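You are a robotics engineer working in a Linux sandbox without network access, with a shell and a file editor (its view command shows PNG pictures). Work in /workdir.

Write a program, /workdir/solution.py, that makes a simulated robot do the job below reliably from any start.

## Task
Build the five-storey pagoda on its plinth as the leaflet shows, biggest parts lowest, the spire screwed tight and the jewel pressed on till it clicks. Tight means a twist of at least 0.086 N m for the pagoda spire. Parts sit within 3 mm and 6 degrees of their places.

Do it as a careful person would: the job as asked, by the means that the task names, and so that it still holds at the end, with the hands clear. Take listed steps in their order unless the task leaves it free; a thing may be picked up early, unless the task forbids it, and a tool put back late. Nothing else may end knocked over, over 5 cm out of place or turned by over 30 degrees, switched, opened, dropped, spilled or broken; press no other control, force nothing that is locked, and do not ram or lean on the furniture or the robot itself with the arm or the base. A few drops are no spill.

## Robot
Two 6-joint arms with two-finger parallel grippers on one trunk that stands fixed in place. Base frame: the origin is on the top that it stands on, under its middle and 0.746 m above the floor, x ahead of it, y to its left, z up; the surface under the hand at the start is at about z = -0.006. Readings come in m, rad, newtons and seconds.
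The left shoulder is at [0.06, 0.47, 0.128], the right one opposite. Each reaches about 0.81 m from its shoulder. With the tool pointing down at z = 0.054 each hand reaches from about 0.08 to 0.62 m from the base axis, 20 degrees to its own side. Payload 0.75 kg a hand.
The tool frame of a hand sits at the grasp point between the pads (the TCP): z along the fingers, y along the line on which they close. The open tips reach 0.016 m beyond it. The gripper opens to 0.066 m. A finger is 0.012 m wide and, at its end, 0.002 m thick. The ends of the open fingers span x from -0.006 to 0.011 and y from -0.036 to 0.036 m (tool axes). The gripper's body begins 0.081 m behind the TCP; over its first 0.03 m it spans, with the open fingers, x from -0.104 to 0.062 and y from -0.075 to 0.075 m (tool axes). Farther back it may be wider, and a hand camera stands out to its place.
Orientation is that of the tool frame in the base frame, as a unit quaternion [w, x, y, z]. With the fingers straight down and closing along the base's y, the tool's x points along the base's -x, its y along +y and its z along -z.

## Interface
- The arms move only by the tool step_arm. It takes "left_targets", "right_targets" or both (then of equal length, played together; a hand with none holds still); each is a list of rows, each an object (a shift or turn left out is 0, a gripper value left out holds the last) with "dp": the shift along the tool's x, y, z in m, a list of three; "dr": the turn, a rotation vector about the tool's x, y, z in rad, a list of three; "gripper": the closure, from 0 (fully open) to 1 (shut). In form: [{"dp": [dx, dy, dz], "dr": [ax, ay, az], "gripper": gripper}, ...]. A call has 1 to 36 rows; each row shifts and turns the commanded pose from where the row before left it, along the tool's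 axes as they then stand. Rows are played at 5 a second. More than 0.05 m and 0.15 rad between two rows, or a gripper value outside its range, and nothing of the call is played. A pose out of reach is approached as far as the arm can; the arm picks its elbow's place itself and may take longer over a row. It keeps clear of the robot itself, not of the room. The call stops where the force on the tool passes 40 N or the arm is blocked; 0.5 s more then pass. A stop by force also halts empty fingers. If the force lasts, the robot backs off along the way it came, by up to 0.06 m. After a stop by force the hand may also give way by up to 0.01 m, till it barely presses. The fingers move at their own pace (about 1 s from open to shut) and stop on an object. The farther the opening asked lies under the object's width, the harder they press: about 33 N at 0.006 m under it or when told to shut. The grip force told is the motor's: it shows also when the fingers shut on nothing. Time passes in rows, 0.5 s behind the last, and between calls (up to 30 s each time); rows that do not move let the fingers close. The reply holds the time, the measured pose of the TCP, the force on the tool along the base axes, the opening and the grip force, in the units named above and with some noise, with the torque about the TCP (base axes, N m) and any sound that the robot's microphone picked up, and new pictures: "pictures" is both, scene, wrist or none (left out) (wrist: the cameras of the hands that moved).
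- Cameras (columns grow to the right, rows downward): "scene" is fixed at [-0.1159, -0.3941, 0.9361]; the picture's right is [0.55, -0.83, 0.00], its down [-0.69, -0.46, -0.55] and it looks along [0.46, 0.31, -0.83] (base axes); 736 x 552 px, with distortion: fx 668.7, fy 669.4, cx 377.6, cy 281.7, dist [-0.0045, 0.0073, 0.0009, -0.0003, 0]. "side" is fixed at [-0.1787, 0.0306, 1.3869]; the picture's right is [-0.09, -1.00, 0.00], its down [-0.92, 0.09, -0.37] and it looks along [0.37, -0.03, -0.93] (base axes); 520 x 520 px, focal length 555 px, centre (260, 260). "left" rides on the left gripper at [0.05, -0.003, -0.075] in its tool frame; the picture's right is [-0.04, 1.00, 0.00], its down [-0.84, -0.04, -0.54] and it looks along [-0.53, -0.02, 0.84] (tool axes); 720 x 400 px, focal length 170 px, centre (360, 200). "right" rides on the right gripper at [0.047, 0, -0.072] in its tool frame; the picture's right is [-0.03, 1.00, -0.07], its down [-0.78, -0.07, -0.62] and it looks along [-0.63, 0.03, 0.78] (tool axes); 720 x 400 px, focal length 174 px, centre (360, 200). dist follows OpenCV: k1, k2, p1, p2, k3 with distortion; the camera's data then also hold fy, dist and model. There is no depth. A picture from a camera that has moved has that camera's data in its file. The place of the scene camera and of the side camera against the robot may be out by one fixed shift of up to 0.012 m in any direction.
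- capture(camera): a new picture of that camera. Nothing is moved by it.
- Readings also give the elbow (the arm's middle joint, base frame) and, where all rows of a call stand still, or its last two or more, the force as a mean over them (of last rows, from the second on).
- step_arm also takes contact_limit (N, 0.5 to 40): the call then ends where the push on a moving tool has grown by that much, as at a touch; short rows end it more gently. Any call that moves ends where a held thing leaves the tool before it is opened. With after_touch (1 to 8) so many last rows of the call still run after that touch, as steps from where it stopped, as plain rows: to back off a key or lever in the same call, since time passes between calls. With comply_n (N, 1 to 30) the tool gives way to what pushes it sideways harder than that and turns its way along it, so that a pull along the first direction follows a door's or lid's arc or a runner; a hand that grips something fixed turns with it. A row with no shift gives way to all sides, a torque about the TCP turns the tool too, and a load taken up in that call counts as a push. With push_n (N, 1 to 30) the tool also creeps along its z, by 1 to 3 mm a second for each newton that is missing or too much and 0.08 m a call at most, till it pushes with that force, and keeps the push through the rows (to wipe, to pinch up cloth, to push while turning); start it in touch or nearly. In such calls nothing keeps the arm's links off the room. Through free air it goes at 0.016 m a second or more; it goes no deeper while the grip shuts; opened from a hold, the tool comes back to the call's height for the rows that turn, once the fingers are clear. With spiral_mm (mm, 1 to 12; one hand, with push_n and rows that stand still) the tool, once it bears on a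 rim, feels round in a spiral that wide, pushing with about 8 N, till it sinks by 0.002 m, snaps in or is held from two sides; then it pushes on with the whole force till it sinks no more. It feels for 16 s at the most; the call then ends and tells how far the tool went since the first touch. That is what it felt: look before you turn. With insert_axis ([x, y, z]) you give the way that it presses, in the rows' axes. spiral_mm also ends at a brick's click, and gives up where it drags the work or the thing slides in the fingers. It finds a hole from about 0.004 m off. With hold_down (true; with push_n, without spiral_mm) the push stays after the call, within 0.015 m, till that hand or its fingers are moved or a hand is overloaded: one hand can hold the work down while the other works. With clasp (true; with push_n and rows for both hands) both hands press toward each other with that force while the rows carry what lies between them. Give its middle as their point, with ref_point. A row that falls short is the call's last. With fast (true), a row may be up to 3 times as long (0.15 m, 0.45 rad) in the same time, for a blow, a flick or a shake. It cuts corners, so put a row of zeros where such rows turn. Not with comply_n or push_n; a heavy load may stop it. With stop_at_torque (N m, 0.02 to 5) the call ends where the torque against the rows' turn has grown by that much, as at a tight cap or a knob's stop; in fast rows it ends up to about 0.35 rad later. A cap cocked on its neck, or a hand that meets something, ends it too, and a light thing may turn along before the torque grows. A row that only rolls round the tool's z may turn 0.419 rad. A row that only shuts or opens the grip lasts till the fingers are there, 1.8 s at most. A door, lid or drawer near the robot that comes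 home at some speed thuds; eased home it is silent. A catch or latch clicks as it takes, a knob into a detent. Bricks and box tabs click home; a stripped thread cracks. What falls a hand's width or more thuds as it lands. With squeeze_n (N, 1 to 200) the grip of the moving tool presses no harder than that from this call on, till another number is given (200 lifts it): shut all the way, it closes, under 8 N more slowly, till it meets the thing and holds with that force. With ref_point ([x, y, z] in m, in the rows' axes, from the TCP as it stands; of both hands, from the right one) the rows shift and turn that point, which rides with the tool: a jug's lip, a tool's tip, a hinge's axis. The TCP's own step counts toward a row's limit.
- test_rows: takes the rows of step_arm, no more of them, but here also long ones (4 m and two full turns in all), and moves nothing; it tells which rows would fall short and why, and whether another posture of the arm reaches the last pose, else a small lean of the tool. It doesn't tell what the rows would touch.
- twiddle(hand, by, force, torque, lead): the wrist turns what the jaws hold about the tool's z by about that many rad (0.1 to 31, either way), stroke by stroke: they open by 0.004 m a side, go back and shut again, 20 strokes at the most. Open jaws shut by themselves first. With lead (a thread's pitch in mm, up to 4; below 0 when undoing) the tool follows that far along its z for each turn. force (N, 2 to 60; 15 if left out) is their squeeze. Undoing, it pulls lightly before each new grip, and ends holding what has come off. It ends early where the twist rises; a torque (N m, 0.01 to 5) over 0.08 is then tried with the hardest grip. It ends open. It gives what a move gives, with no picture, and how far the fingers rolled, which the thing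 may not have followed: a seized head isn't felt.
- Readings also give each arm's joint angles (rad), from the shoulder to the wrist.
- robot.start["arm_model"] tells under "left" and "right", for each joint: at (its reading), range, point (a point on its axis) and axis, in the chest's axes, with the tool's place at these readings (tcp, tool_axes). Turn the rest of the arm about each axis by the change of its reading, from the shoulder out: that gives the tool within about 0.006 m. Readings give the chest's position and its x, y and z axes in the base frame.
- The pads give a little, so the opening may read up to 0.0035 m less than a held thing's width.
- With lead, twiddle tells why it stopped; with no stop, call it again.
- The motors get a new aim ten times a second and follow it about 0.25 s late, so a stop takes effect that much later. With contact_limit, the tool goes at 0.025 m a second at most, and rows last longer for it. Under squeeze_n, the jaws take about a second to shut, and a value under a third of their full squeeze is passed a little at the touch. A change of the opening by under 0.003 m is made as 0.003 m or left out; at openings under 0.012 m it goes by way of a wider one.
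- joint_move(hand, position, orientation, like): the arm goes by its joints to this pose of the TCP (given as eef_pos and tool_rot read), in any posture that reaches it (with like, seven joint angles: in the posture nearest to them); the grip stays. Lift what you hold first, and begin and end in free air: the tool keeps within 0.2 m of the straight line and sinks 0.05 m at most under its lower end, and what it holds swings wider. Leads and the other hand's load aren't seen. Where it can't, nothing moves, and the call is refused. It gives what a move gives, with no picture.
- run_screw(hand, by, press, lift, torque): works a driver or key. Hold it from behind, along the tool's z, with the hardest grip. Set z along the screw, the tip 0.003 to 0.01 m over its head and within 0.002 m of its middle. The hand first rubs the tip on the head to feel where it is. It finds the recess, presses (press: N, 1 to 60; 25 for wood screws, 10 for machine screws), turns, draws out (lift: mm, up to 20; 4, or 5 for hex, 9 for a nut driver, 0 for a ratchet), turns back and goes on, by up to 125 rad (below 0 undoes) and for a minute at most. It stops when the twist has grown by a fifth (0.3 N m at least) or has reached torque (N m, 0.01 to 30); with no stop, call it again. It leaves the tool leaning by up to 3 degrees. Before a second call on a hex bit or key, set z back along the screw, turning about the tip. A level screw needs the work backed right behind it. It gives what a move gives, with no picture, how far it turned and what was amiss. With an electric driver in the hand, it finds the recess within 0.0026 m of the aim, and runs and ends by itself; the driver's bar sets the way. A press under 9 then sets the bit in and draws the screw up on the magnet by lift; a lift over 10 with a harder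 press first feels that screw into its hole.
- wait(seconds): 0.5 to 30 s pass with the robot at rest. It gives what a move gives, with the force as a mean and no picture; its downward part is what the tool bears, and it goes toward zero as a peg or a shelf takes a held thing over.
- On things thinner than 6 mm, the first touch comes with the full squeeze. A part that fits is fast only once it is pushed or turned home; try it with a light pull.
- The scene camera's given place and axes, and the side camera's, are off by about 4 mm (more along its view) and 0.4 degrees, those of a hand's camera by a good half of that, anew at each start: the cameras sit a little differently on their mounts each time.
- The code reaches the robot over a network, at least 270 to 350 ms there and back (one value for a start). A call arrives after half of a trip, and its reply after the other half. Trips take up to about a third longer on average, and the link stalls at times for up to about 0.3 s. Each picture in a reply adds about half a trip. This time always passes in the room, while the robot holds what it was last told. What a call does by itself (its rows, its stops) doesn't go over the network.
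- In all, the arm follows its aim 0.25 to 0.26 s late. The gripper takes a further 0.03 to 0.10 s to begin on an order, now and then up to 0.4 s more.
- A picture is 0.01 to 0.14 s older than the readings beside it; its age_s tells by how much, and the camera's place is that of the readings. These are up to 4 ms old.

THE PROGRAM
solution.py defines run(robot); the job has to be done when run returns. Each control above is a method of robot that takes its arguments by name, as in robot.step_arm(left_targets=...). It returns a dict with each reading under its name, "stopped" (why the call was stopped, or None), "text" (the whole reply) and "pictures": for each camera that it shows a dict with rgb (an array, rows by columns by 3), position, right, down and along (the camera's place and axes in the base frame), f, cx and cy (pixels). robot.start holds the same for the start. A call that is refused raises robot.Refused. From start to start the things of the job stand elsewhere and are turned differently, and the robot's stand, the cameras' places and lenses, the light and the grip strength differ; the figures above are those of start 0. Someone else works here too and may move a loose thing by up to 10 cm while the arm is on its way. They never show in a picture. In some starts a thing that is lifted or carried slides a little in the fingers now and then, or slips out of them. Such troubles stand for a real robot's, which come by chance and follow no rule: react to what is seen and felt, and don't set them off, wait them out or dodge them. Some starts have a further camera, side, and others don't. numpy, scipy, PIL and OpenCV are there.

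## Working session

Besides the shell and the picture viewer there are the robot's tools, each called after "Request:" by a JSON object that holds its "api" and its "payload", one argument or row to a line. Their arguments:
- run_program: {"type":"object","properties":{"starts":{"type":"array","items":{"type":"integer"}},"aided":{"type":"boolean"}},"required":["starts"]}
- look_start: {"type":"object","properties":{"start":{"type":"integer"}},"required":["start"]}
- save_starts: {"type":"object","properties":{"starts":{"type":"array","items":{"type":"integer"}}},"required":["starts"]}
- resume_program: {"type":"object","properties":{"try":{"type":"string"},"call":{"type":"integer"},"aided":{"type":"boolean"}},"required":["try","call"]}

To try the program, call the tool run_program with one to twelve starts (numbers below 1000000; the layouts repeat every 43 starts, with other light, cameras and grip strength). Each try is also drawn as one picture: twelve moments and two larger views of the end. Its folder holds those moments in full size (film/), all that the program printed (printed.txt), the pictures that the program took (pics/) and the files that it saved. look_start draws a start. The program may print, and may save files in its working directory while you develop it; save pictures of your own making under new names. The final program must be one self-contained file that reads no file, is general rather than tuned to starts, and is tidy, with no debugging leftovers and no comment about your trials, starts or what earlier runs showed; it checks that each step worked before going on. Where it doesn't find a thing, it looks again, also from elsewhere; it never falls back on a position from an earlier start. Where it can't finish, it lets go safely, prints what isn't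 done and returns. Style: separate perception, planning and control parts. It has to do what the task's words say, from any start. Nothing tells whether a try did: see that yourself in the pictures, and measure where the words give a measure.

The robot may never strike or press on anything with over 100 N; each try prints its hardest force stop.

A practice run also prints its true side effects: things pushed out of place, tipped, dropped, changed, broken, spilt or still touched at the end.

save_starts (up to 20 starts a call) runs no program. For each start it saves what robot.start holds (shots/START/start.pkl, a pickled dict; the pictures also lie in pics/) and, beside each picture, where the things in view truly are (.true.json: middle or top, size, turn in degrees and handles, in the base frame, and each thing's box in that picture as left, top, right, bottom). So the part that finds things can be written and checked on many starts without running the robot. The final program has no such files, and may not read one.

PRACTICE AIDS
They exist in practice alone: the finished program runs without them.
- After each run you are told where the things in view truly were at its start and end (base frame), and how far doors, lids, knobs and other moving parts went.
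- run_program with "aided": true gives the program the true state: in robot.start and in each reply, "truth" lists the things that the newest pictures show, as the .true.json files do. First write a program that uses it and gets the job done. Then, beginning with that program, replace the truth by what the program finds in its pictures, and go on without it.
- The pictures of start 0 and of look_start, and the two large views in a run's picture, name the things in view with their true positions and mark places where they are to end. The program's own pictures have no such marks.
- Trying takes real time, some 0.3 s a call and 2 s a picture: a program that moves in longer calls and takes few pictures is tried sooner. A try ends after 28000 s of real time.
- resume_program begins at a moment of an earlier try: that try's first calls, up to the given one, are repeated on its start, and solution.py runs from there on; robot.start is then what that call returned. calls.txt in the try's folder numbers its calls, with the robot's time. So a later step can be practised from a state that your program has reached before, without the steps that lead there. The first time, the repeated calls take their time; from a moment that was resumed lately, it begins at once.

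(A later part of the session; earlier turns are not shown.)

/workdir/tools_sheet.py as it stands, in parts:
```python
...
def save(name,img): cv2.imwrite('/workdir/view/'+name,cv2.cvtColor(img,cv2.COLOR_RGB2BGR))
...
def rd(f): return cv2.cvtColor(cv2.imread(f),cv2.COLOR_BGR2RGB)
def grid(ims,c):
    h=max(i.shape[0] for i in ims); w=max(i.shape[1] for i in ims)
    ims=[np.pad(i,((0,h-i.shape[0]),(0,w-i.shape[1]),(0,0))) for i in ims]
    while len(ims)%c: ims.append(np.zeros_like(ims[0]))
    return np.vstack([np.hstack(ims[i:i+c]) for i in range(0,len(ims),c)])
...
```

Request:
{"api": "run_program", "payload": {
  "starts": [523,524,525,526,527,528,529,530,531,532,533,534]
}}

```text
start 523: the program ran to its end; ended at 1354 s after 553 calls; force stops 0; side effects: none; picture: runs/067_start523/film.png
truly, at the start (base frame, m): pagoda plinth middle [0.232, 0.068, 0.014], turned -5.0 degrees; biggest pagoda storey middle [0.208, -0.198, 0.035], turned -24.0 degrees; biggest pagoda roof middle [0.286, 0.22, 0.016], turned 72.0 degrees; big pagoda storey middle [0.208, -0.043, 0.031], turned -136.0 degrees; big pagoda roof middle [0.445, 0.314, 0.016], turned -80.0 degrees; medium pagoda storey middle [0.359, -0.322, 0.031], turned -161.0 degrees; medium pagoda roof middle [0.415, 0.167, 0.016], turned 80.0 degrees; small pagoda storey middle [0.287, -0.154, 0.031], turned -30.0 degrees; small pagoda roof middle [0.295, 0.371, 0.016], turned -125.0 degrees; smallest pagoda storey middle [0.164, -0.268, 0.032], turned 154.0 degrees; smallest pagoda roof middle [0.372, -0.136, 0.016], turned 177.0 degrees; pagoda spire middle [0.37, -0.248, 0.015], turned -64.0 degrees; spire jewel middle [0.182, -0.302, 0.013], turned 88.0 degrees; storey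 board middle [0.289, -0.196, 0.007], turned -104.0 degrees; pagoda leaflet middle [0.593, 0.011, 0.132], turned -100.0 degrees; roof board middle [0.38, 0.272, 0.003], turned -108.0 degrees
truly, at the end (base frame, m): pagoda plinth middle [0.232, 0.068, 0.014], turned -5.0 degrees; biggest pagoda storey middle [0.232, 0.068, 0.048], turned -96.0 degrees; biggest pagoda roof middle [0.232, 0.068, 0.058], turned -7.0 degrees; big pagoda storey middle [0.232, 0.068, 0.091], turned 173.0 degrees; big pagoda roof middle [0.232, 0.067, 0.097], turned 173.0 degrees; medium pagoda storey middle [0.232, 0.068, 0.131], turned -95.0 degrees; medium pagoda roof middle [0.232, 0.068, 0.137], turned -6.0 degrees; small pagoda storey middle [0.232, 0.068, 0.17], turned -6.0 degrees; small pagoda roof middle [0.232, 0.068, 0.177], turned 172.0 degrees; smallest pagoda storey middle [0.232, 0.068, 0.212], turned 84.0 degrees; smallest pagoda roof middle [0.232, 0.068, 0.216], turned 173.0 degrees; pagoda spire middle [0.232, 0.068, 0.261], turned 72.0 degrees; spire jewel middle [0.232, 0.068, 0.298], turned -116.0 degrees; roof board middle [0.38, 0.272, 0.003], turned -108.0 degrees; storey board middle [0.289, -0.196, 0.007], turned -104.0 degrees
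Trying to put the biggest storey on: the biggest storey is not where it was.
The pagoda is built.

start 524: the program ran to its end; ended at 1487 s after 691 calls; force stops 0; side effects: none; picture: runs/067_start524/film.png
truly, at the start (base frame, m): pagoda plinth middle [0.232, 0.07, 0.011], turned -48.0 degrees; biggest pagoda storey middle [0.17, -0.197, 0.028], turned -4.0 degrees; biggest pagoda roof middle [0.282, 0.241, 0.013], turned 94.0 degrees; big pagoda storey middle [0.424, -0.19, 0.028], turned 63.0 degrees; big pagoda roof middle [0.416, 0.383, 0.013], turned -1.0 degrees; medium pagoda storey middle [0.199, -0.106, 0.028], turned 177.0 degrees; medium pagoda roof middle [0.421, 0.199, 0.013], turned -3.0 degrees; small pagoda storey middle [0.304, -0.098, 0.028], turned -136.0 degrees; small pagoda roof middle [0.238, 0.4, 0.013], turned -131.0 degrees; smallest pagoda storey middle [0.308, -0.237, 0.029], turned -107.0 degrees; smallest pagoda roof middle [0.404, -0.099, 0.013], turned 99.0 degrees; pagoda spire middle [0.299, -0.307, 0.012], turned 1.0 degrees; spire jewel middle [0.2, -0.325, 0.002], turned -71.0 degrees; pagoda leaflet middle [0.603, 0.031, 0.129], turned -97.0 degrees; storey board middle [0.32, -0.177, 0.004], turned -90.0 degrees; roof board middle [0.362, 0.306, 0.0], turned -96.0 degrees
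truly, at the end (base frame, m): pagoda plinth middle [0.232, 0.07, 0.011], turned -48.0 degrees; biggest pagoda storey middle [0.232, 0.07, 0.044], turned -49.0 degrees; biggest pagoda roof middle [0.232, 0.07, 0.054], turned 131.0 degrees; big pagoda storey middle [0.232, 0.071, 0.088], turned 41.0 degrees; big pagoda roof middle [0.232, 0.071, 0.094], turned -48.0 degrees; medium pagoda storey middle [0.232, 0.071, 0.127], turned -138.0 degrees; medium pagoda roof middle [0.232, 0.071, 0.133], turned -49.0 degrees; small pagoda storey middle [0.232, 0.071, 0.166], turned -139.0 degrees; small pagoda roof middle [0.232, 0.071, 0.173], turned -140.0 degrees; smallest pagoda storey middle [0.232, 0.071, 0.207], turned -49.0 degrees; smallest pagoda roof middle [0.232, 0.071, 0.212], turned 131.0 degrees; pagoda spire middle [0.232, 0.071, 0.256], turned 47.0 degrees; spire jewel middle [0.232, 0.071, 0.293], turned 163.0 degrees; roof board middle [0.362, 0.306, 0.0], turned -96.0 degrees; storey board middle [0.32, -0.177, 0.004], turned -90.0 degrees
Trying to put the jewel on: the jewel is not where it was.
The pagoda is built.

start 525: the program ran to its end; ended at 1323 s after 573 calls; force stops 0; side effects: none; picture: runs/067_start525/film.png
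truly, at the start (base frame, m): pagoda plinth middle [0.339, -0.007, 0.009], turned -85.0 degrees; biggest pagoda storey middle [0.299, -0.265, 0.03], turned 154.0 degrees; biggest pagoda roof middle [0.366, 0.326, 0.012], turned -87.0 degrees; big pagoda storey middle [0.512, -0.292, 0.026], turned 107.0 degrees; big pagoda roof middle [0.253, 0.136, 0.012], turned -168.0 degrees; medium pagoda storey middle [0.258, -0.161, 0.026], turned -10.0 degrees; medium pagoda roof middle [0.146, 0.276, 0.01], turned -16.0 degrees; small pagoda storey middle [0.371, -0.159, 0.026], turned 145.0 degrees; small pagoda roof middle [0.384, 0.18, 0.012], turned 112.0 degrees; smallest pagoda storey middle [0.414, -0.306, 0.028], turned 14.0 degrees; smallest pagoda roof middle [0.459, -0.153, 0.012], turned 27.0 degrees; pagoda spire middle [0.362, -0.37, 0.01], turned 70.0 degrees; spire jewel middle [0.274, -0.403, 0.001], turned -111.0 degrees; storey board middle [0.401, -0.233, 0.002], turned -76.0 degrees; roof board middle [0.306, 0.235, -0.002], turned -78.0 degrees; pagoda leaflet middle [0.618, 0.052, 0.127], turned -78.0 degrees
truly, at the end (base frame, m): pagoda plinth middle [0.339, -0.007, 0.009], turned -85.0 degrees; biggest pagoda storey middle [0.339, -0.007, 0.043], turned -175.0 degrees; biggest pagoda roof middle [0.339, -0.007, 0.053], turned -86.0 degrees; big pagoda storey middle [0.339, -0.007, 0.087], turned -86.0 degrees; big pagoda roof middle [0.339, -0.007, 0.093], turned -176.0 degrees; medium pagoda storey middle [0.339, -0.007, 0.126], turned 6.0 degrees; medium pagoda roof middle [0.339, -0.007, 0.132], turned 97.0 degrees; small pagoda storey middle [0.339, -0.007, 0.166], turned -174.0 degrees; small pagoda roof middle [0.339, -0.007, 0.172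], turned 5.0 degrees; smallest pagoda storey middle [0.339, -0.007, 0.207], turned 6.0 degrees; smallest pagoda roof middle [0.339, -0.007, 0.212], turned 5.0 degrees; pagoda spire middle [0.339, -0.007, 0.256], turned -92.0 degrees; spire jewel middle [0.339, -0.007, 0.293], turned -134.0 degrees; roof board middle [0.306, 0.235, -0.002], turned -78.0 degrees; storey board middle [0.401, -0.233, 0.002], turned -76.0 degrees
The pagoda is built.

start 526: the program ran to its end; ended at 1477 s after 598 calls; force stops 0; side effects: none; picture: runs/067_start526/film.png
truly, at the start (base frame, m): pagoda plinth middle [0.22, 0.025, 0.011], turned 104.0 degrees; biggest pagoda storey middle [0.246, -0.22, 0.033], turned -69.0 degrees; biggest pagoda roof middle [0.363, 0.383, 0.013], turned 115.0 degrees; big pagoda storey middle [0.391, -0.336, 0.029], turned -173.0 degrees; big pagoda roof middle [0.263, 0.198, 0.013], turned -8.0 degrees; medium pagoda storey middle [0.259, -0.107, 0.029], turned -141.0 degrees; medium pagoda roof middle [0.2, 0.342, 0.013], turned -7.0 degrees; small pagoda storey middle [0.326, -0.095, 0.029], turned 138.0 degrees; small pagoda roof middle [0.434, -0.119, 0.013], turned 24.0 degrees; smallest pagoda storey middle [0.312, -0.289, 0.03], turned -109.0 degrees; smallest pagoda roof middle [0.401, 0.202, 0.013], turned -75.0 degrees; pagoda spire middle [0.456, -0.31, 0.012], turned 51.0 degrees; spire jewel middle [0.209, -0.365, 0.002], turned -84.0 degrees; storey board middle [0.352, -0.203, 0.003], turned -86.0 degrees; pagoda leaflet middle [0.596, 0.077, 0.128], turned -83.0 degrees; roof board middle [0.314, 0.285, -0.001], turned -86.0 degrees
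truly, at the end (base frame, m): pagoda plinth middle [0.22, 0.025, 0.011], turned 104.0 degrees; biggest pagoda storey middle [0.22, 0.025, 0.047], turned 13.0 degrees; biggest pagoda roof middle [0.221, 0.024, 0.057], turned 13.0 degrees; big pagoda storey middle [0.22, 0.025, 0.092], turned -77.0 degrees; big pagoda roof middle [0.22, 0.025, 0.099], turned -77.0 degrees; medium pagoda storey middle [0.22, 0.025, 0.134], turned 103.0 degrees; medium pagoda roof middle [0.22, 0.025, 0.141], turned -77.0 degrees; small pagoda storey middle [0.22, 0.025, 0.176], turned 103.0 degrees; small pagoda roof middle [0.22, 0.025, 0.182], turned 103.0 degrees; smallest pagoda storey middle [0.22, 0.025, 0.219], turned -77.0 degrees; smallest pagoda roof middle [0.22, 0.025, 0.224], turned -78.0 degrees; pagoda spire middle [0.22, 0.025, 0.271], turned 70.0 degrees; spire jewel middle [0.22, 0.025, 0.31], turned -43.0 degrees; roof board middle [0.314, 0.285, -0.001], turned -86.0 degrees; storey board middle [0.352, -0.203, 0.003], turned -86.0 degrees
Trying to put the medium storey on: the medium storey is not where it was.
Trying to put the medium storey on: the medium storey is not where it was.
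The pagoda is built.

start 527: the program ran to its end; ended at 1420 s after 609 calls; force stops 0; side effects: none; picture: runs/067_start527/film.png
truly, at the start (base frame, m): pagoda plinth middle [0.329, -0.017, 0.009], turned -74.0 degrees; biggest pagoda storey middle [0.299, -0.344, 0.031], turned -116.0 degrees; biggest pagoda roof middle [0.396, 0.36, 0.011], turned 56.0 degrees; big pagoda storey middle [0.498, -0.23, 0.027], turned 51.0 degrees; big pagoda roof middle [0.394, 0.152, 0.011], turned -93.0 degrees; medium pagoda storey middle [0.253, -0.19, 0.027], turned 57.0 degrees; medium pagoda roof middle [0.258, 0.152, 0.011], turned 7.0 degrees; small pagoda storey middle [0.356, -0.215, 0.027], turned 129.0 degrees; small pagoda roof middle [0.142, 0.278, 0.008], turned 5.0 degrees; smallest pagoda storey middle [0.431, -0.312, 0.028], turned 151.0 degrees; smallest pagoda roof middle [0.409, -0.135, 0.012], turned 101.0 degrees; pagoda spire middle [0.382, -0.407, 0.007], turned 24.0 degrees; spire jewel middle [0.308, -0.417, 0.001], turned 162.0 degrees; roof board middle [0.317, 0.226, -0.002], turned -84.0 degrees; storey board middle [0.373, -0.241, 0.002], turned -76.0 degrees; pagoda leaflet middle [0.624, 0.035, 0.127], turned -80.0 degrees
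truly, at the end (base frame, m): pagoda plinth middle [0.329, -0.017, 0.009], turned -74.0 degrees; biggest pagoda storey middle [0.328, -0.017, 0.045], turned -166.0 degrees; biggest pagoda roof middle [0.328, -0.017, 0.055], turned 104.0 degrees; big pagoda storey middle [0.328, -0.017, 0.09], turned 16.0 degrees; big pagoda roof middle [0.328, -0.017, 0.096], turned -73.0 degrees; medium pagoda storey middle [0.328, -0.017, 0.131], turned 17.0 degrees; medium pagoda roof middle [0.328, -0.017, 0.137], turned 15.0 degrees; small pagoda storey middle [0.328, -0.017, 0.172], turned 106.0 degrees; small pagoda roof middle [0.329, -0.017, 0.179], turned 106.0 degrees; smallest pagoda storey middle [0.328, -0.017, 0.215], turned 106.0 degrees; smallest pagoda roof middle [0.328, -0.017, 0.22], turned 15.0 degrees; pagoda spire middle [0.328, -0.017, 0.266], turned 105.0 degrees; spire jewel middle [0.328, -0.017, 0.304], turned -150.0 degrees; roof board middle [0.317, 0.226, -0.002], turned -84.0 degrees; storey board middle [0.378, -0.236, 0.002], turned -74.0 degrees
The pagoda is built.

start 528: the program ran to its end; ended at 1427 s after 603 calls; force stops 0; side effects: none; picture: runs/067_start528/film.png
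truly, at the start (base frame, m): pagoda plinth middle [0.315, -0.015, 0.006], turned 16.0 degrees; biggest pagoda storey middle [0.275, -0.329, 0.028], turned 79.0 degrees; biggest pagoda roof middle [0.408, 0.367, 0.009], turned 56.0 degrees; big pagoda storey middle [0.468, -0.356, 0.024], turned 69.0 degrees; big pagoda roof middle [0.301, 0.146, 0.009], turned 96.0 degrees; medium pagoda storey middle [0.269, -0.207, 0.024], turned 150.0 degrees; medium pagoda roof middle [0.437, 0.117, 0.009], turned 2.0 degrees; small pagoda storey middle [0.345, -0.203, 0.024], turned 36.0 degrees; small pagoda roof middle [0.202, 0.315, 0.007], turned -45.0 degrees; smallest pagoda storey middle [0.409, -0.232, 0.025], turned 51.0 degrees; smallest pagoda roof middle [0.46, -0.122, 0.009], turned -44.0 degrees; pagoda spire middle [0.516, -0.321, 0.007], turned -160.0 degrees; spire jewel middle [0.352, -0.373, 0.008], turned -119.0 degrees; roof board middle [0.352, 0.246, -0.005], turned -85.0 degrees; storey board middle [0.395, -0.259, -0.001], turned -79.0 degrees
truly, at the end (base frame, m): pagoda plinth middle [0.315, -0.015, 0.006], turned 16.0 degrees; biggest pagoda storey middle [0.315, -0.015, 0.041], turned 105.0 degrees; biggest pagoda roof middle [0.315, -0.015, 0.051], turned 15.0 degrees; big pagoda storey middle [0.315, -0.015, 0.086], turned 106.0 degrees; big pagoda roof middle [0.315, -0.015, 0.093], turned 107.0 degrees; medium pagoda storey middle [0.315, -0.015, 0.127], turned -163.0 degrees; medium pagoda roof middle [0.315, -0.015, 0.133], turned 17.0 degrees; small pagoda storey middle [0.315, -0.015, 0.168], turned 17.0 degrees; small pagoda roof middle [0.314, -0.015, 0.174], turned 17.0 degrees; smallest pagoda storey middle [0.314, -0.014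, 0.211], turned 17.0 degrees; smallest pagoda roof middle [0.314, -0.015, 0.215], turned -74.0 degrees; pagoda spire middle [0.314, -0.014, 0.261], turned 107.0 degrees; spire jewel middle [0.314, -0.014, 0.299], turned -161.0 degrees; storey board middle [0.395, -0.259, -0.001], turned -79.0 degrees; roof board middle [0.352, 0.246, -0.005], turned -85.0 degrees
Trying to put the biggest storey on: the biggest storey slipped out of the fingers.
Trying to put the medium roof on: the medium roof slipped out of the fingers.
The pagoda is built.

start 529: the program ran to its end; ended at 1418 s after 635 calls; force stops 0; side effects: none; picture: runs/067_start529/film.png
truly, at the start (base frame, m): pagoda plinth middle [0.284, -0.019, 0.009], turned 20.0 degrees; biggest pagoda storey middle [0.298, -0.297, 0.031], turned 42.0 degrees; biggest pagoda roof middle [0.314, 0.325, 0.012], turned -73.0 degrees; big pagoda storey middle [0.483, -0.34, 0.027], turned 60.0 degrees; big pagoda roof middle [0.358, 0.166, 0.012], turned 110.0 degrees; medium pagoda storey middle [0.21, -0.226, 0.025], turned 165.0 degrees; medium pagoda roof middle [0.413, -0.209, 0.012], turned 76.0 degrees; small pagoda storey middle [0.321, -0.193, 0.027], turned -112.0 degrees; small pagoda roof middle [0.241, 0.124, 0.012], turned 107.0 degrees; smallest pagoda storey middle [0.327, -0.393, 0.028], turned 70.0 degrees; smallest pagoda roof middle [0.186, 0.269, 0.012], turned -177.0 degrees; pagoda spire middle [0.463, -0.385, 0.011], turned 161.0 degrees; spire jewel middle [0.251, -0.395, 0.009], turned 172.0 degrees; storey board middle [0.357, -0.289, 0.002], turned -86.0 degrees; roof board middle [0.275, 0.224, -0.001], turned -73.0 degrees
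truly, at the end (base frame, m): pagoda plinth middle [0.284, -0.019, 0.009], turned 20.0 degrees; biggest pagoda storey middle [0.284, -0.019, 0.044], turned 19.0 degrees; biggest pagoda roof middle [0.284, -0.02, 0.054], turned -71.0 degrees; big pagoda storey middle [0.284, -0.019, 0.089], turned 21.0 degrees; big pagoda roof middle [0.284, -0.019, 0.095], turned 111.0 degrees; medium pagoda storey middle [0.284, -0.019, 0.129], turned 111.0 degrees; medium pagoda roof middle [0.284, -0.019, 0.136], turned -160.0 degrees; small pagoda storey middle [0.284, -0.019, 0.17], turned -159.0 degrees; small pagoda roof middle [0.284, -0.019, 0.176], turned 21.0 degrees; smallest pagoda storey middle [0.284, -0.019, 0.212], turned 111.0 degrees; smallest pagoda roof middle [0.284, -0.019, 0.217], turned -70.0 degrees; pagoda spire middle [0.284, -0.019, 0.262], turned -70.0 degrees; spire jewel middle [0.284, -0.019, 0.3], turned -156.0 degrees; storey board middle [0.357, -0.289, 0.002], turned -86.0 degrees; roof board middle [0.275, 0.224, -0.001], turned -73.0 degrees
The pagoda is built.

start 530: the program ran to its end; ended at 1337 s after 561 calls; force stops 0; side effects: none; picture: runs/067_start530/film.png
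truly, at the start (base frame, m): pagoda plinth middle [0.287, 0.112, 0.014], turned -74.0 degrees; biggest pagoda storey middle [0.181, -0.176, 0.031], turned 12.0 degrees; biggest pagoda roof middle [0.409, 0.409, 0.017], turned 3.0 degrees; big pagoda storey middle [0.263, -0.293, 0.031], turned 64.0 degrees; big pagoda roof middle [0.273, 0.292, 0.017], turned -10.0 degrees; medium pagoda storey middle [0.245, -0.089, 0.031], turned 0.0 degrees; medium pagoda roof middle [0.277, 0.418, 0.017], turned 174.0 degrees; small pagoda storey middle [0.325, -0.089, 0.031], turned 127.0 degrees; small pagoda roof middle [0.393, 0.281, 0.017], turned 175.0 degrees; smallest pagoda storey middle [0.259, -0.183, 0.032], turned 78.0 degrees; smallest pagoda roof middle [0.41, -0.094, 0.016], turned 82.0 degrees; pagoda spire middle [0.412, -0.284, 0.015], turned 105.0 degrees; spire jewel middle [0.152, -0.271, 0.006], turned -52.0 degrees; storey board middle [0.334, -0.162, 0.007], turned -90.0 degrees; pagoda leaflet middle [0.584, 0.062, 0.132], turned -93.0 degrees; roof board middle [0.34, 0.358, 0.004], turned -95.0 degrees
truly, at the end (base frame, m): pagoda plinth middle [0.287, 0.112, 0.014], turned -74.0 degrees; biggest pagoda storey middle [0.287, 0.112, 0.047], turned 105.0 degrees; biggest pagoda roof middle [0.287, 0.111, 0.057], turned -75.0 degrees; big pagoda storey middle [0.287, 0.111, 0.09], turned -165.0 degrees; big pagoda roof middle [0.287, 0.112, 0.096], turned -74.0 degrees; medium pagoda storey middle [0.287, 0.112, 0.129], turned 16.0 degrees; medium pagoda roof middle [0.287, 0.112, 0.135], turned 105.0 degrees; small pagoda storey middle [0.287, 0.112, 0.168], turned 105.0 degrees; small pagoda roof middle [0.286, 0.112, 0.175], turned 105.0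 degrees; smallest pagoda storey middle [0.287, 0.112, 0.209], turned -164.0 degrees; smallest pagoda roof middle [0.287, 0.112, 0.214], turned -165.0 degrees; pagoda spire middle [0.287, 0.112, 0.257], turned 156.0 degrees; spire jewel middle [0.287, 0.112, 0.294], turned -119.0 degrees; roof board middle [0.34, 0.358, 0.004], turned -95.0 degrees; storey board middle [0.334, -0.162, 0.007], turned -90.0 degrees
The pagoda is built.

start 531: the program ran to its end; ended at 1450 s after 592 calls; force stops 0; side effects: none; picture: runs/067_start531/film.png
truly, at the start (base frame, m): pagoda plinth middle [0.277, -0.063, 0.01], turned 121.0 degrees; biggest pagoda storey middle [0.446, -0.386, 0.031], turned -53.0 degrees; biggest pagoda roof middle [0.297, 0.307, 0.012], turned 120.0 degrees; big pagoda storey middle [0.435, -0.295, 0.027], turned -84.0 degrees; big pagoda roof middle [0.176, 0.119, 0.012], turned 106.0 degrees; medium pagoda storey middle [0.255, -0.235, 0.027], turned 79.0 degrees; medium pagoda roof middle [0.308, 0.149, 0.012], turned -76.0 degrees; small pagoda storey middle [0.282, -0.338, 0.027], turned -97.0 degrees; small pagoda roof middle [-0.006, 0.203, 0.004], turned -168.0 degrees; smallest pagoda storey middle [0.361, -0.289, 0.028], turned 16.0 degrees; smallest pagoda roof middle [0.382, -0.199, 0.012], turned -107.0 degrees; pagoda spire middle [0.352, -0.401, 0.011], turned 123.0 degrees; spire jewel middle [0.289, -0.443, 0.009], turned 129.0 degrees; storey board middle [0.371, -0.292, 0.002], turned -78.0 degrees; roof board middle [0.23, 0.206, -0.001], turned -78.0 degrees
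truly, at the end (base frame, m): pagoda plinth middle [0.277, -0.063, 0.01], turned 121.0 degrees; biggest pagoda storey middle [0.277, -0.063, 0.044], turned -60.0 degrees; biggest pagoda roof middle [0.277, -0.063, 0.054], turned 30.0 degrees; big pagoda storey middle [0.277, -0.063, 0.088], turned -60.0 degrees; big pagoda roof middle [0.277, -0.063, 0.094], turned 121.0 degrees; medium pagoda storey middle [0.277, -0.063, 0.128], turned 121.0 degrees; medium pagoda roof middle [0.277, -0.063, 0.135], turned -58.0 degrees; small pagoda storey middle [0.277, -0.063, 0.169], turned -59.0 degrees; small pagoda roof middle [0.277, -0.063, 0.175], turned -59.0 degrees; smallest pagoda storey middle [0.277, -0.063, 0.21], turned 31.0 degrees; smallest pagoda roof middle [0.277, -0.063, 0.215], turned -151.0 degrees; pagoda spire middle [0.277, -0.063, 0.26], turned -128.0 degrees; spire jewel middle [0.277, -0.063, 0.298], turned -101.0 degrees; storey board middle [0.371, -0.292, 0.002], turned -78.0 degrees; roof board middle [0.23, 0.206, -0.001], turned -78.0 degrees
The pagoda is built.

start 532: the program ran to its end; ended at 1379 s after 602 calls; force stops 0; side effects: none; picture: runs/067_start532/film.png
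truly, at the start (base frame, m): pagoda plinth middle [0.283, -0.034, 0.012], turned 93.0 degrees; biggest pagoda storey middle [0.236, -0.305, 0.033], turned -125.0 degrees; biggest pagoda roof middle [0.424, 0.311, 0.014], turned 75.0 degrees; big pagoda storey middle [0.312, -0.376, 0.029], turned 175.0 degrees; big pagoda roof middle [0.415, 0.164, 0.014], turned 85.0 degrees; medium pagoda storey middle [0.231, -0.214, 0.029], turned -91.0 degrees; medium pagoda roof middle [0.272, 0.197, 0.014], turned -93.0 degrees; small pagoda storey middle [0.286, -0.188, 0.029], turned 23.0 degrees; small pagoda roof middle [0.185, 0.294, 0.011], turned 56.0 degrees; smallest pagoda storey middle [0.298, -0.253, 0.031], turned -153.0 degrees; smallest pagoda roof middle [0.403, -0.194, 0.014], turned -169.0 degrees; pagoda spire middle [0.385, -0.392, 0.013], turned 93.0 degrees; spire jewel middle [0.166, -0.362, 0.003], turned 136.0 degrees; storey board middle [0.325, -0.278, 0.005], turned -94.0 degrees; roof board middle [0.358, 0.254, 0.0], turned -97.0 degrees
truly, at the end (base frame, m): pagoda plinth middle [0.283, -0.034, 0.012], turned 93.0 degrees; biggest pagoda storey middle [0.283, -0.034, 0.047], turned -89.0 degrees; biggest pagoda roof middle [0.283, -0.034, 0.057], turned 91.0 degrees; big pagoda storey middle [0.283, -0.034, 0.092], turned -89.0 degrees; big pagoda roof middle [0.283, -0.034, 0.098], turned 1.0 degrees; medium pagoda storey middle [0.283, -0.034, 0.132], turned 1.0 degrees; medium pagoda roof middle [0.283, -0.034, 0.139], turned 179.0 degrees; small pagoda storey middle [0.283, -0.034, 0.173], turned -179.0 degrees; small pagoda roof middle [0.283, -0.034, 0.179], turned -91.0 degrees; smallest pagoda storey middle [0.283, -0.035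, 0.215], turned -90.0 degrees; smallest pagoda roof middle [0.283, -0.035, 0.22], turned -90.0 degrees; pagoda spire middle [0.283, -0.035, 0.266], turned 83.0 degrees; spire jewel middle [0.283, -0.035, 0.304], turned 48.0 degrees; storey board middle [0.325, -0.278, 0.005], turned -94.0 degrees; roof board middle [0.358, 0.254, 0.001], turned -97.0 degrees
The pagoda is built.

start 533: the program ran to its end; ended at 1441 s after 600 calls; force stops 0; side effects: none; picture: runs/067_start533/film.png
truly, at the start (base frame, m): pagoda plinth middle [0.355, 0.072, 0.014], turned 65.0 degrees; biggest pagoda storey middle [0.268, -0.223, 0.035], turned 178.0 degrees; biggest pagoda roof middle [0.244, 0.242, 0.017], turned 93.0 degrees; big pagoda storey middle [0.481, -0.291, 0.031], turned -166.0 degrees; big pagoda roof middle [0.372, 0.39, 0.017], turned 65.0 degrees; medium pagoda storey middle [0.27, -0.146, 0.031], turned 44.0 degrees; medium pagoda roof middle [0.386, 0.246, 0.017], turned -28.0 degrees; small pagoda storey middle [0.34, -0.123, 0.031], turned -143.0 degrees; small pagoda roof middle [0.226, 0.382, 0.017], turned -175.0 degrees; smallest pagoda storey middle [0.387, -0.203, 0.032], turned 18.0 degrees; smallest pagoda roof middle [0.437, -0.091, 0.016], turned 117.0 degrees; pagoda spire middle [0.444, -0.18, 0.015], turned 175.0 degrees; spire jewel middle [0.206, -0.316, 0.006], turned -24.0 degrees; storey board middle [0.373, -0.182, 0.007], turned -82.0 degrees; pagoda leaflet middle [0.596, 0.144, 0.132], turned -81.0 degrees; roof board middle [0.311, 0.33, 0.004], turned -87.0 degrees
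truly, at the end (base frame, m): pagoda plinth middle [0.355, 0.072, 0.014], turned 65.0 degrees; biggest pagoda storey middle [0.355, 0.072, 0.048], turned 154.0 degrees; biggest pagoda roof middle [0.355, 0.072, 0.058], turned 153.0 degrees; big pagoda storey middle [0.355, 0.072, 0.091], turned 153.0 degrees; big pagoda roof middle [0.355, 0.072, 0.098], turned 65.0 degrees; medium pagoda storey middle [0.355, 0.072, 0.131], turned 155.0 degrees; medium pagoda roof middle [0.355, 0.072, 0.137], turned -116.0 degrees; small pagoda storey middle [0.355, 0.072, 0.171], turned 154.0 degrees; small pagoda roof middle [0.355, 0.073, 0.177], turned 64.0 degrees; smallest pagoda storey middle [0.355, 0.072, 0.212], turned -26.0 degrees; smallest pagoda roof middle [0.356, 0.072, 0.217], turned 64.0 degrees; pagoda spire middle [0.355, 0.072, 0.261], turned -33.0 degrees; spire jewel middle [0.355, 0.072, 0.298], turned -118.0 degrees; roof board middle [0.311, 0.33, 0.004], turned -87.0 degrees; storey board middle [0.373, -0.182, 0.007], turned -82.0 degrees
Trying to put the medium roof on: the medium roof is not where it was.
Trying to put the medium roof on: the medium roof slipped out of the fingers.
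The pagoda is built.

start 534: the program ran to its end; ended at 1277 s after 532 calls; force stops 0; side effects: none; picture: runs/067_start534/film.png
truly, at the start (base frame, m): pagoda plinth middle [0.255, 0.043, 0.012], turned -18.0 degrees; biggest pagoda storey middle [0.174, -0.172, 0.029], turned 25.0 degrees; biggest pagoda roof middle [0.433, 0.227, 0.014], turned -95.0 degrees; big pagoda storey middle [0.401, -0.252, 0.028], turned 31.0 degrees; big pagoda roof middle [0.481, 0.405, 0.014], turned 37.0 degrees; medium pagoda storey middle [0.255, -0.091, 0.028], turned 81.0 degrees; medium pagoda roof middle [0.304, 0.243, 0.014], turned -104.0 degrees; small pagoda storey middle [0.314, -0.135, 0.028], turned -91.0 degrees; small pagoda roof middle [0.336, 0.373, 0.014], turned -5.0 degrees; smallest pagoda storey middle [0.311, -0.234, 0.03], turned -42.0 degrees; smallest pagoda roof middle [0.394, -0.151, 0.014], turned -93.0 degrees; pagoda spire middle [0.323, -0.29, 0.039], turned 44.0 degrees; spire jewel middle [0.144, -0.299, 0.004], turned 137.0 degrees; pagoda leaflet middle [0.619, -0.048, 0.13], turned -99.0 degrees; storey board middle [0.322, -0.2, 0.005], turned -92.0 degrees; roof board middle [0.393, 0.312, 0.001], turned -100.0 degrees
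truly, at the end (base frame, m): pagoda plinth middle [0.255, 0.043, 0.012], turned -18.0 degrees; biggest pagoda storey middle [0.255, 0.043, 0.045], turned -19.0 degrees; biggest pagoda roof middle [0.255, 0.043, 0.055], turned 162.0 degrees; big pagoda storey middle [0.255, 0.043, 0.087], turned 72.0 degrees; big pagoda roof middle [0.255, 0.043, 0.093], turned -18.0 degrees; medium pagoda storey middle [0.255, 0.043, 0.126], turned 72.0 degrees; medium pagoda roof middle [0.255, 0.043, 0.132], turned 160.0 degrees; small pagoda storey middle [0.255, 0.044, 0.165], turned -107.0 degrees; small pagoda roof middle [0.255, 0.044, 0.171], turned -108.0 degrees; smallest pagoda storey middle [0.255, 0.044, 0.205], turned 72.0 degrees; smallest pagoda roof middle [0.255, 0.044, 0.209], turned -19.0 degrees; pagoda spire middle [0.255, 0.044, 0.253], turned -78.0 degrees; spire jewel middle [0.255, 0.044, 0.289], turned -64.0 degrees; roof board middle [0.393, 0.312, 0.001], turned -100.0 degrees; storey board middle [0.322, -0.2, 0.005], turned -92.0 degrees
The pagoda is built.
```

```bash
cd /workdir; cmp solution.py dev/final_067.py && cmp solution.py runs/067_start523/solution.py && echo same; python3 - <<'P'
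from tools_sheet import *
ims=[]
for r in sorted(glob.glob('runs/067_start*')):
    f=sorted(glob.glob(r+'/film/*.png'))[-1]; im=rd(f)[:,53:587]
    im=cv2.resize(im,(490,368),interpolation=cv2.INTER_AREA); cv2.putText(im,r[-3:],(5,20),0,.7,(255,255,0),2); ims.append(im)
save('end067.png',grid(ims,4))
P
```

```text
same
```

View /workdir/view/end067.png

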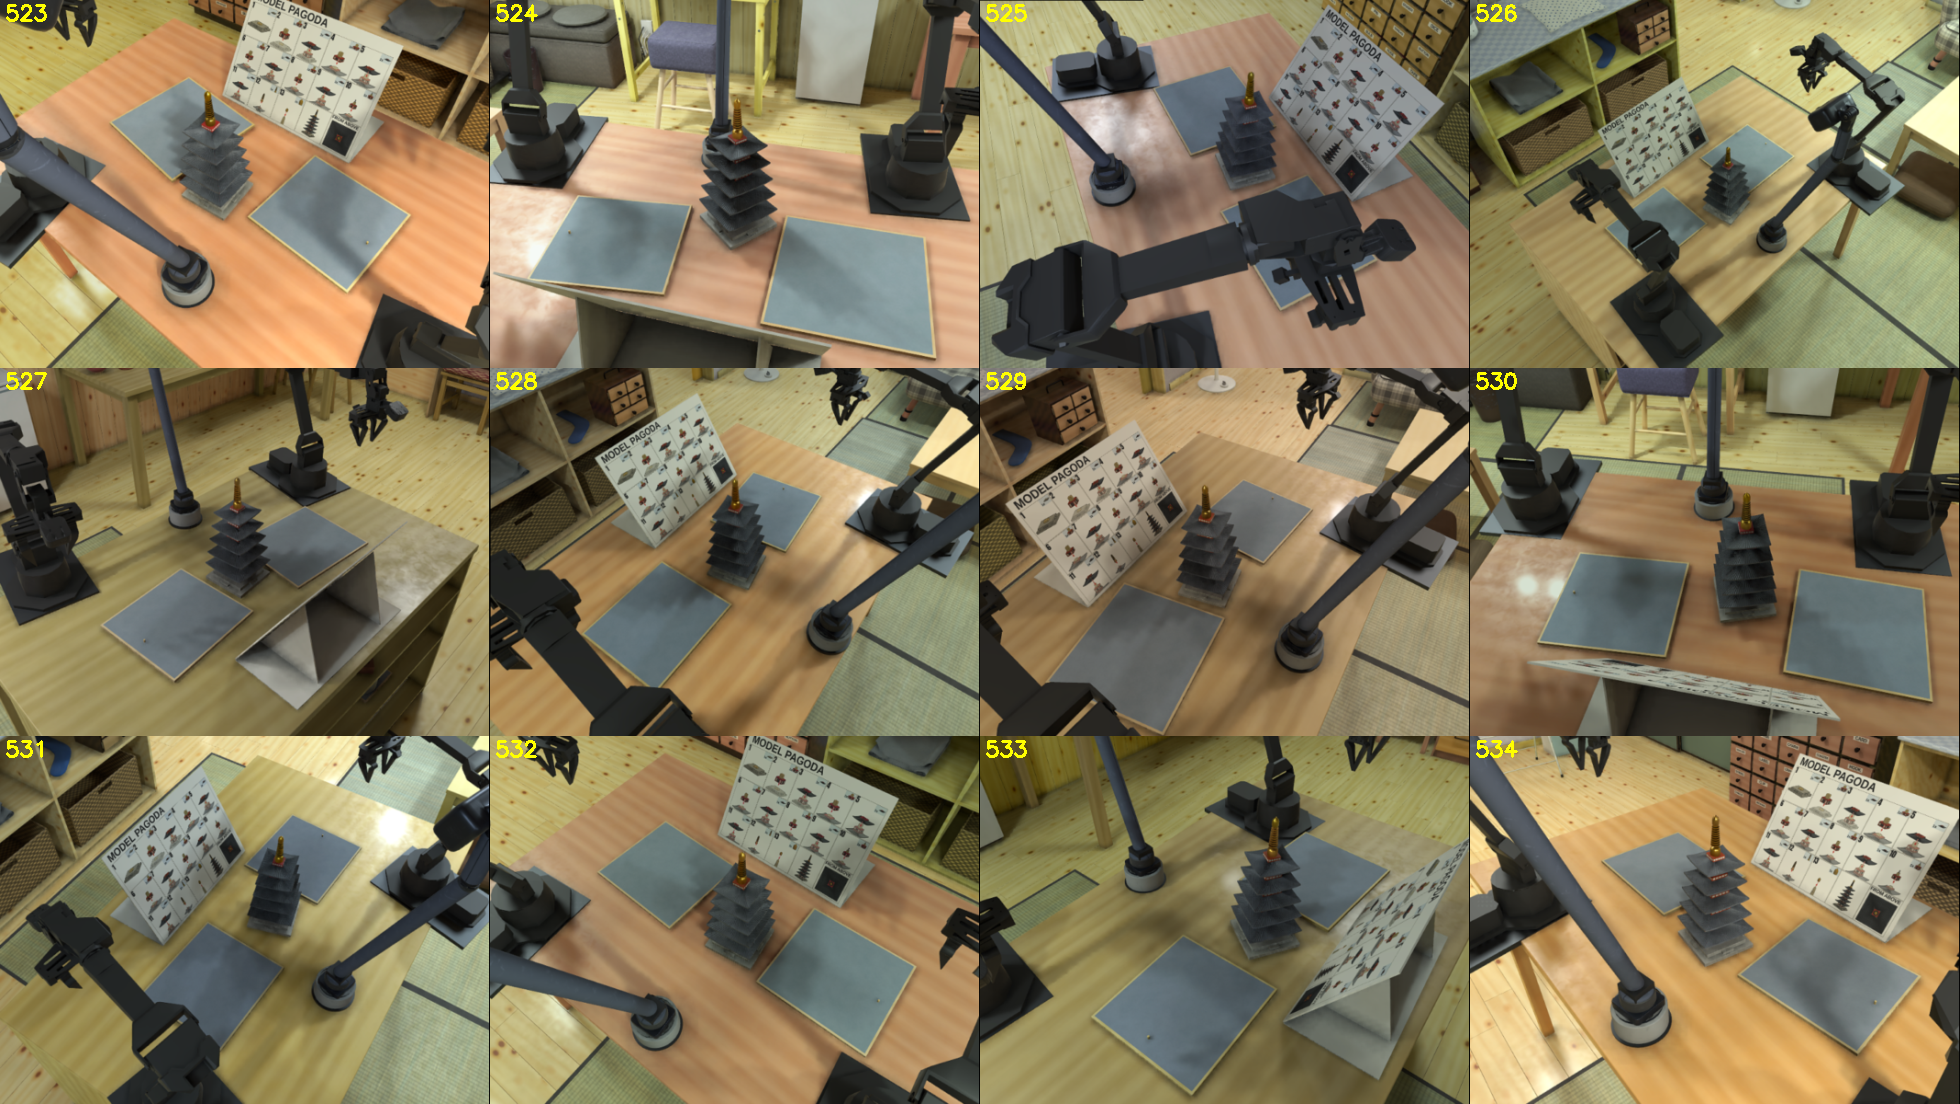

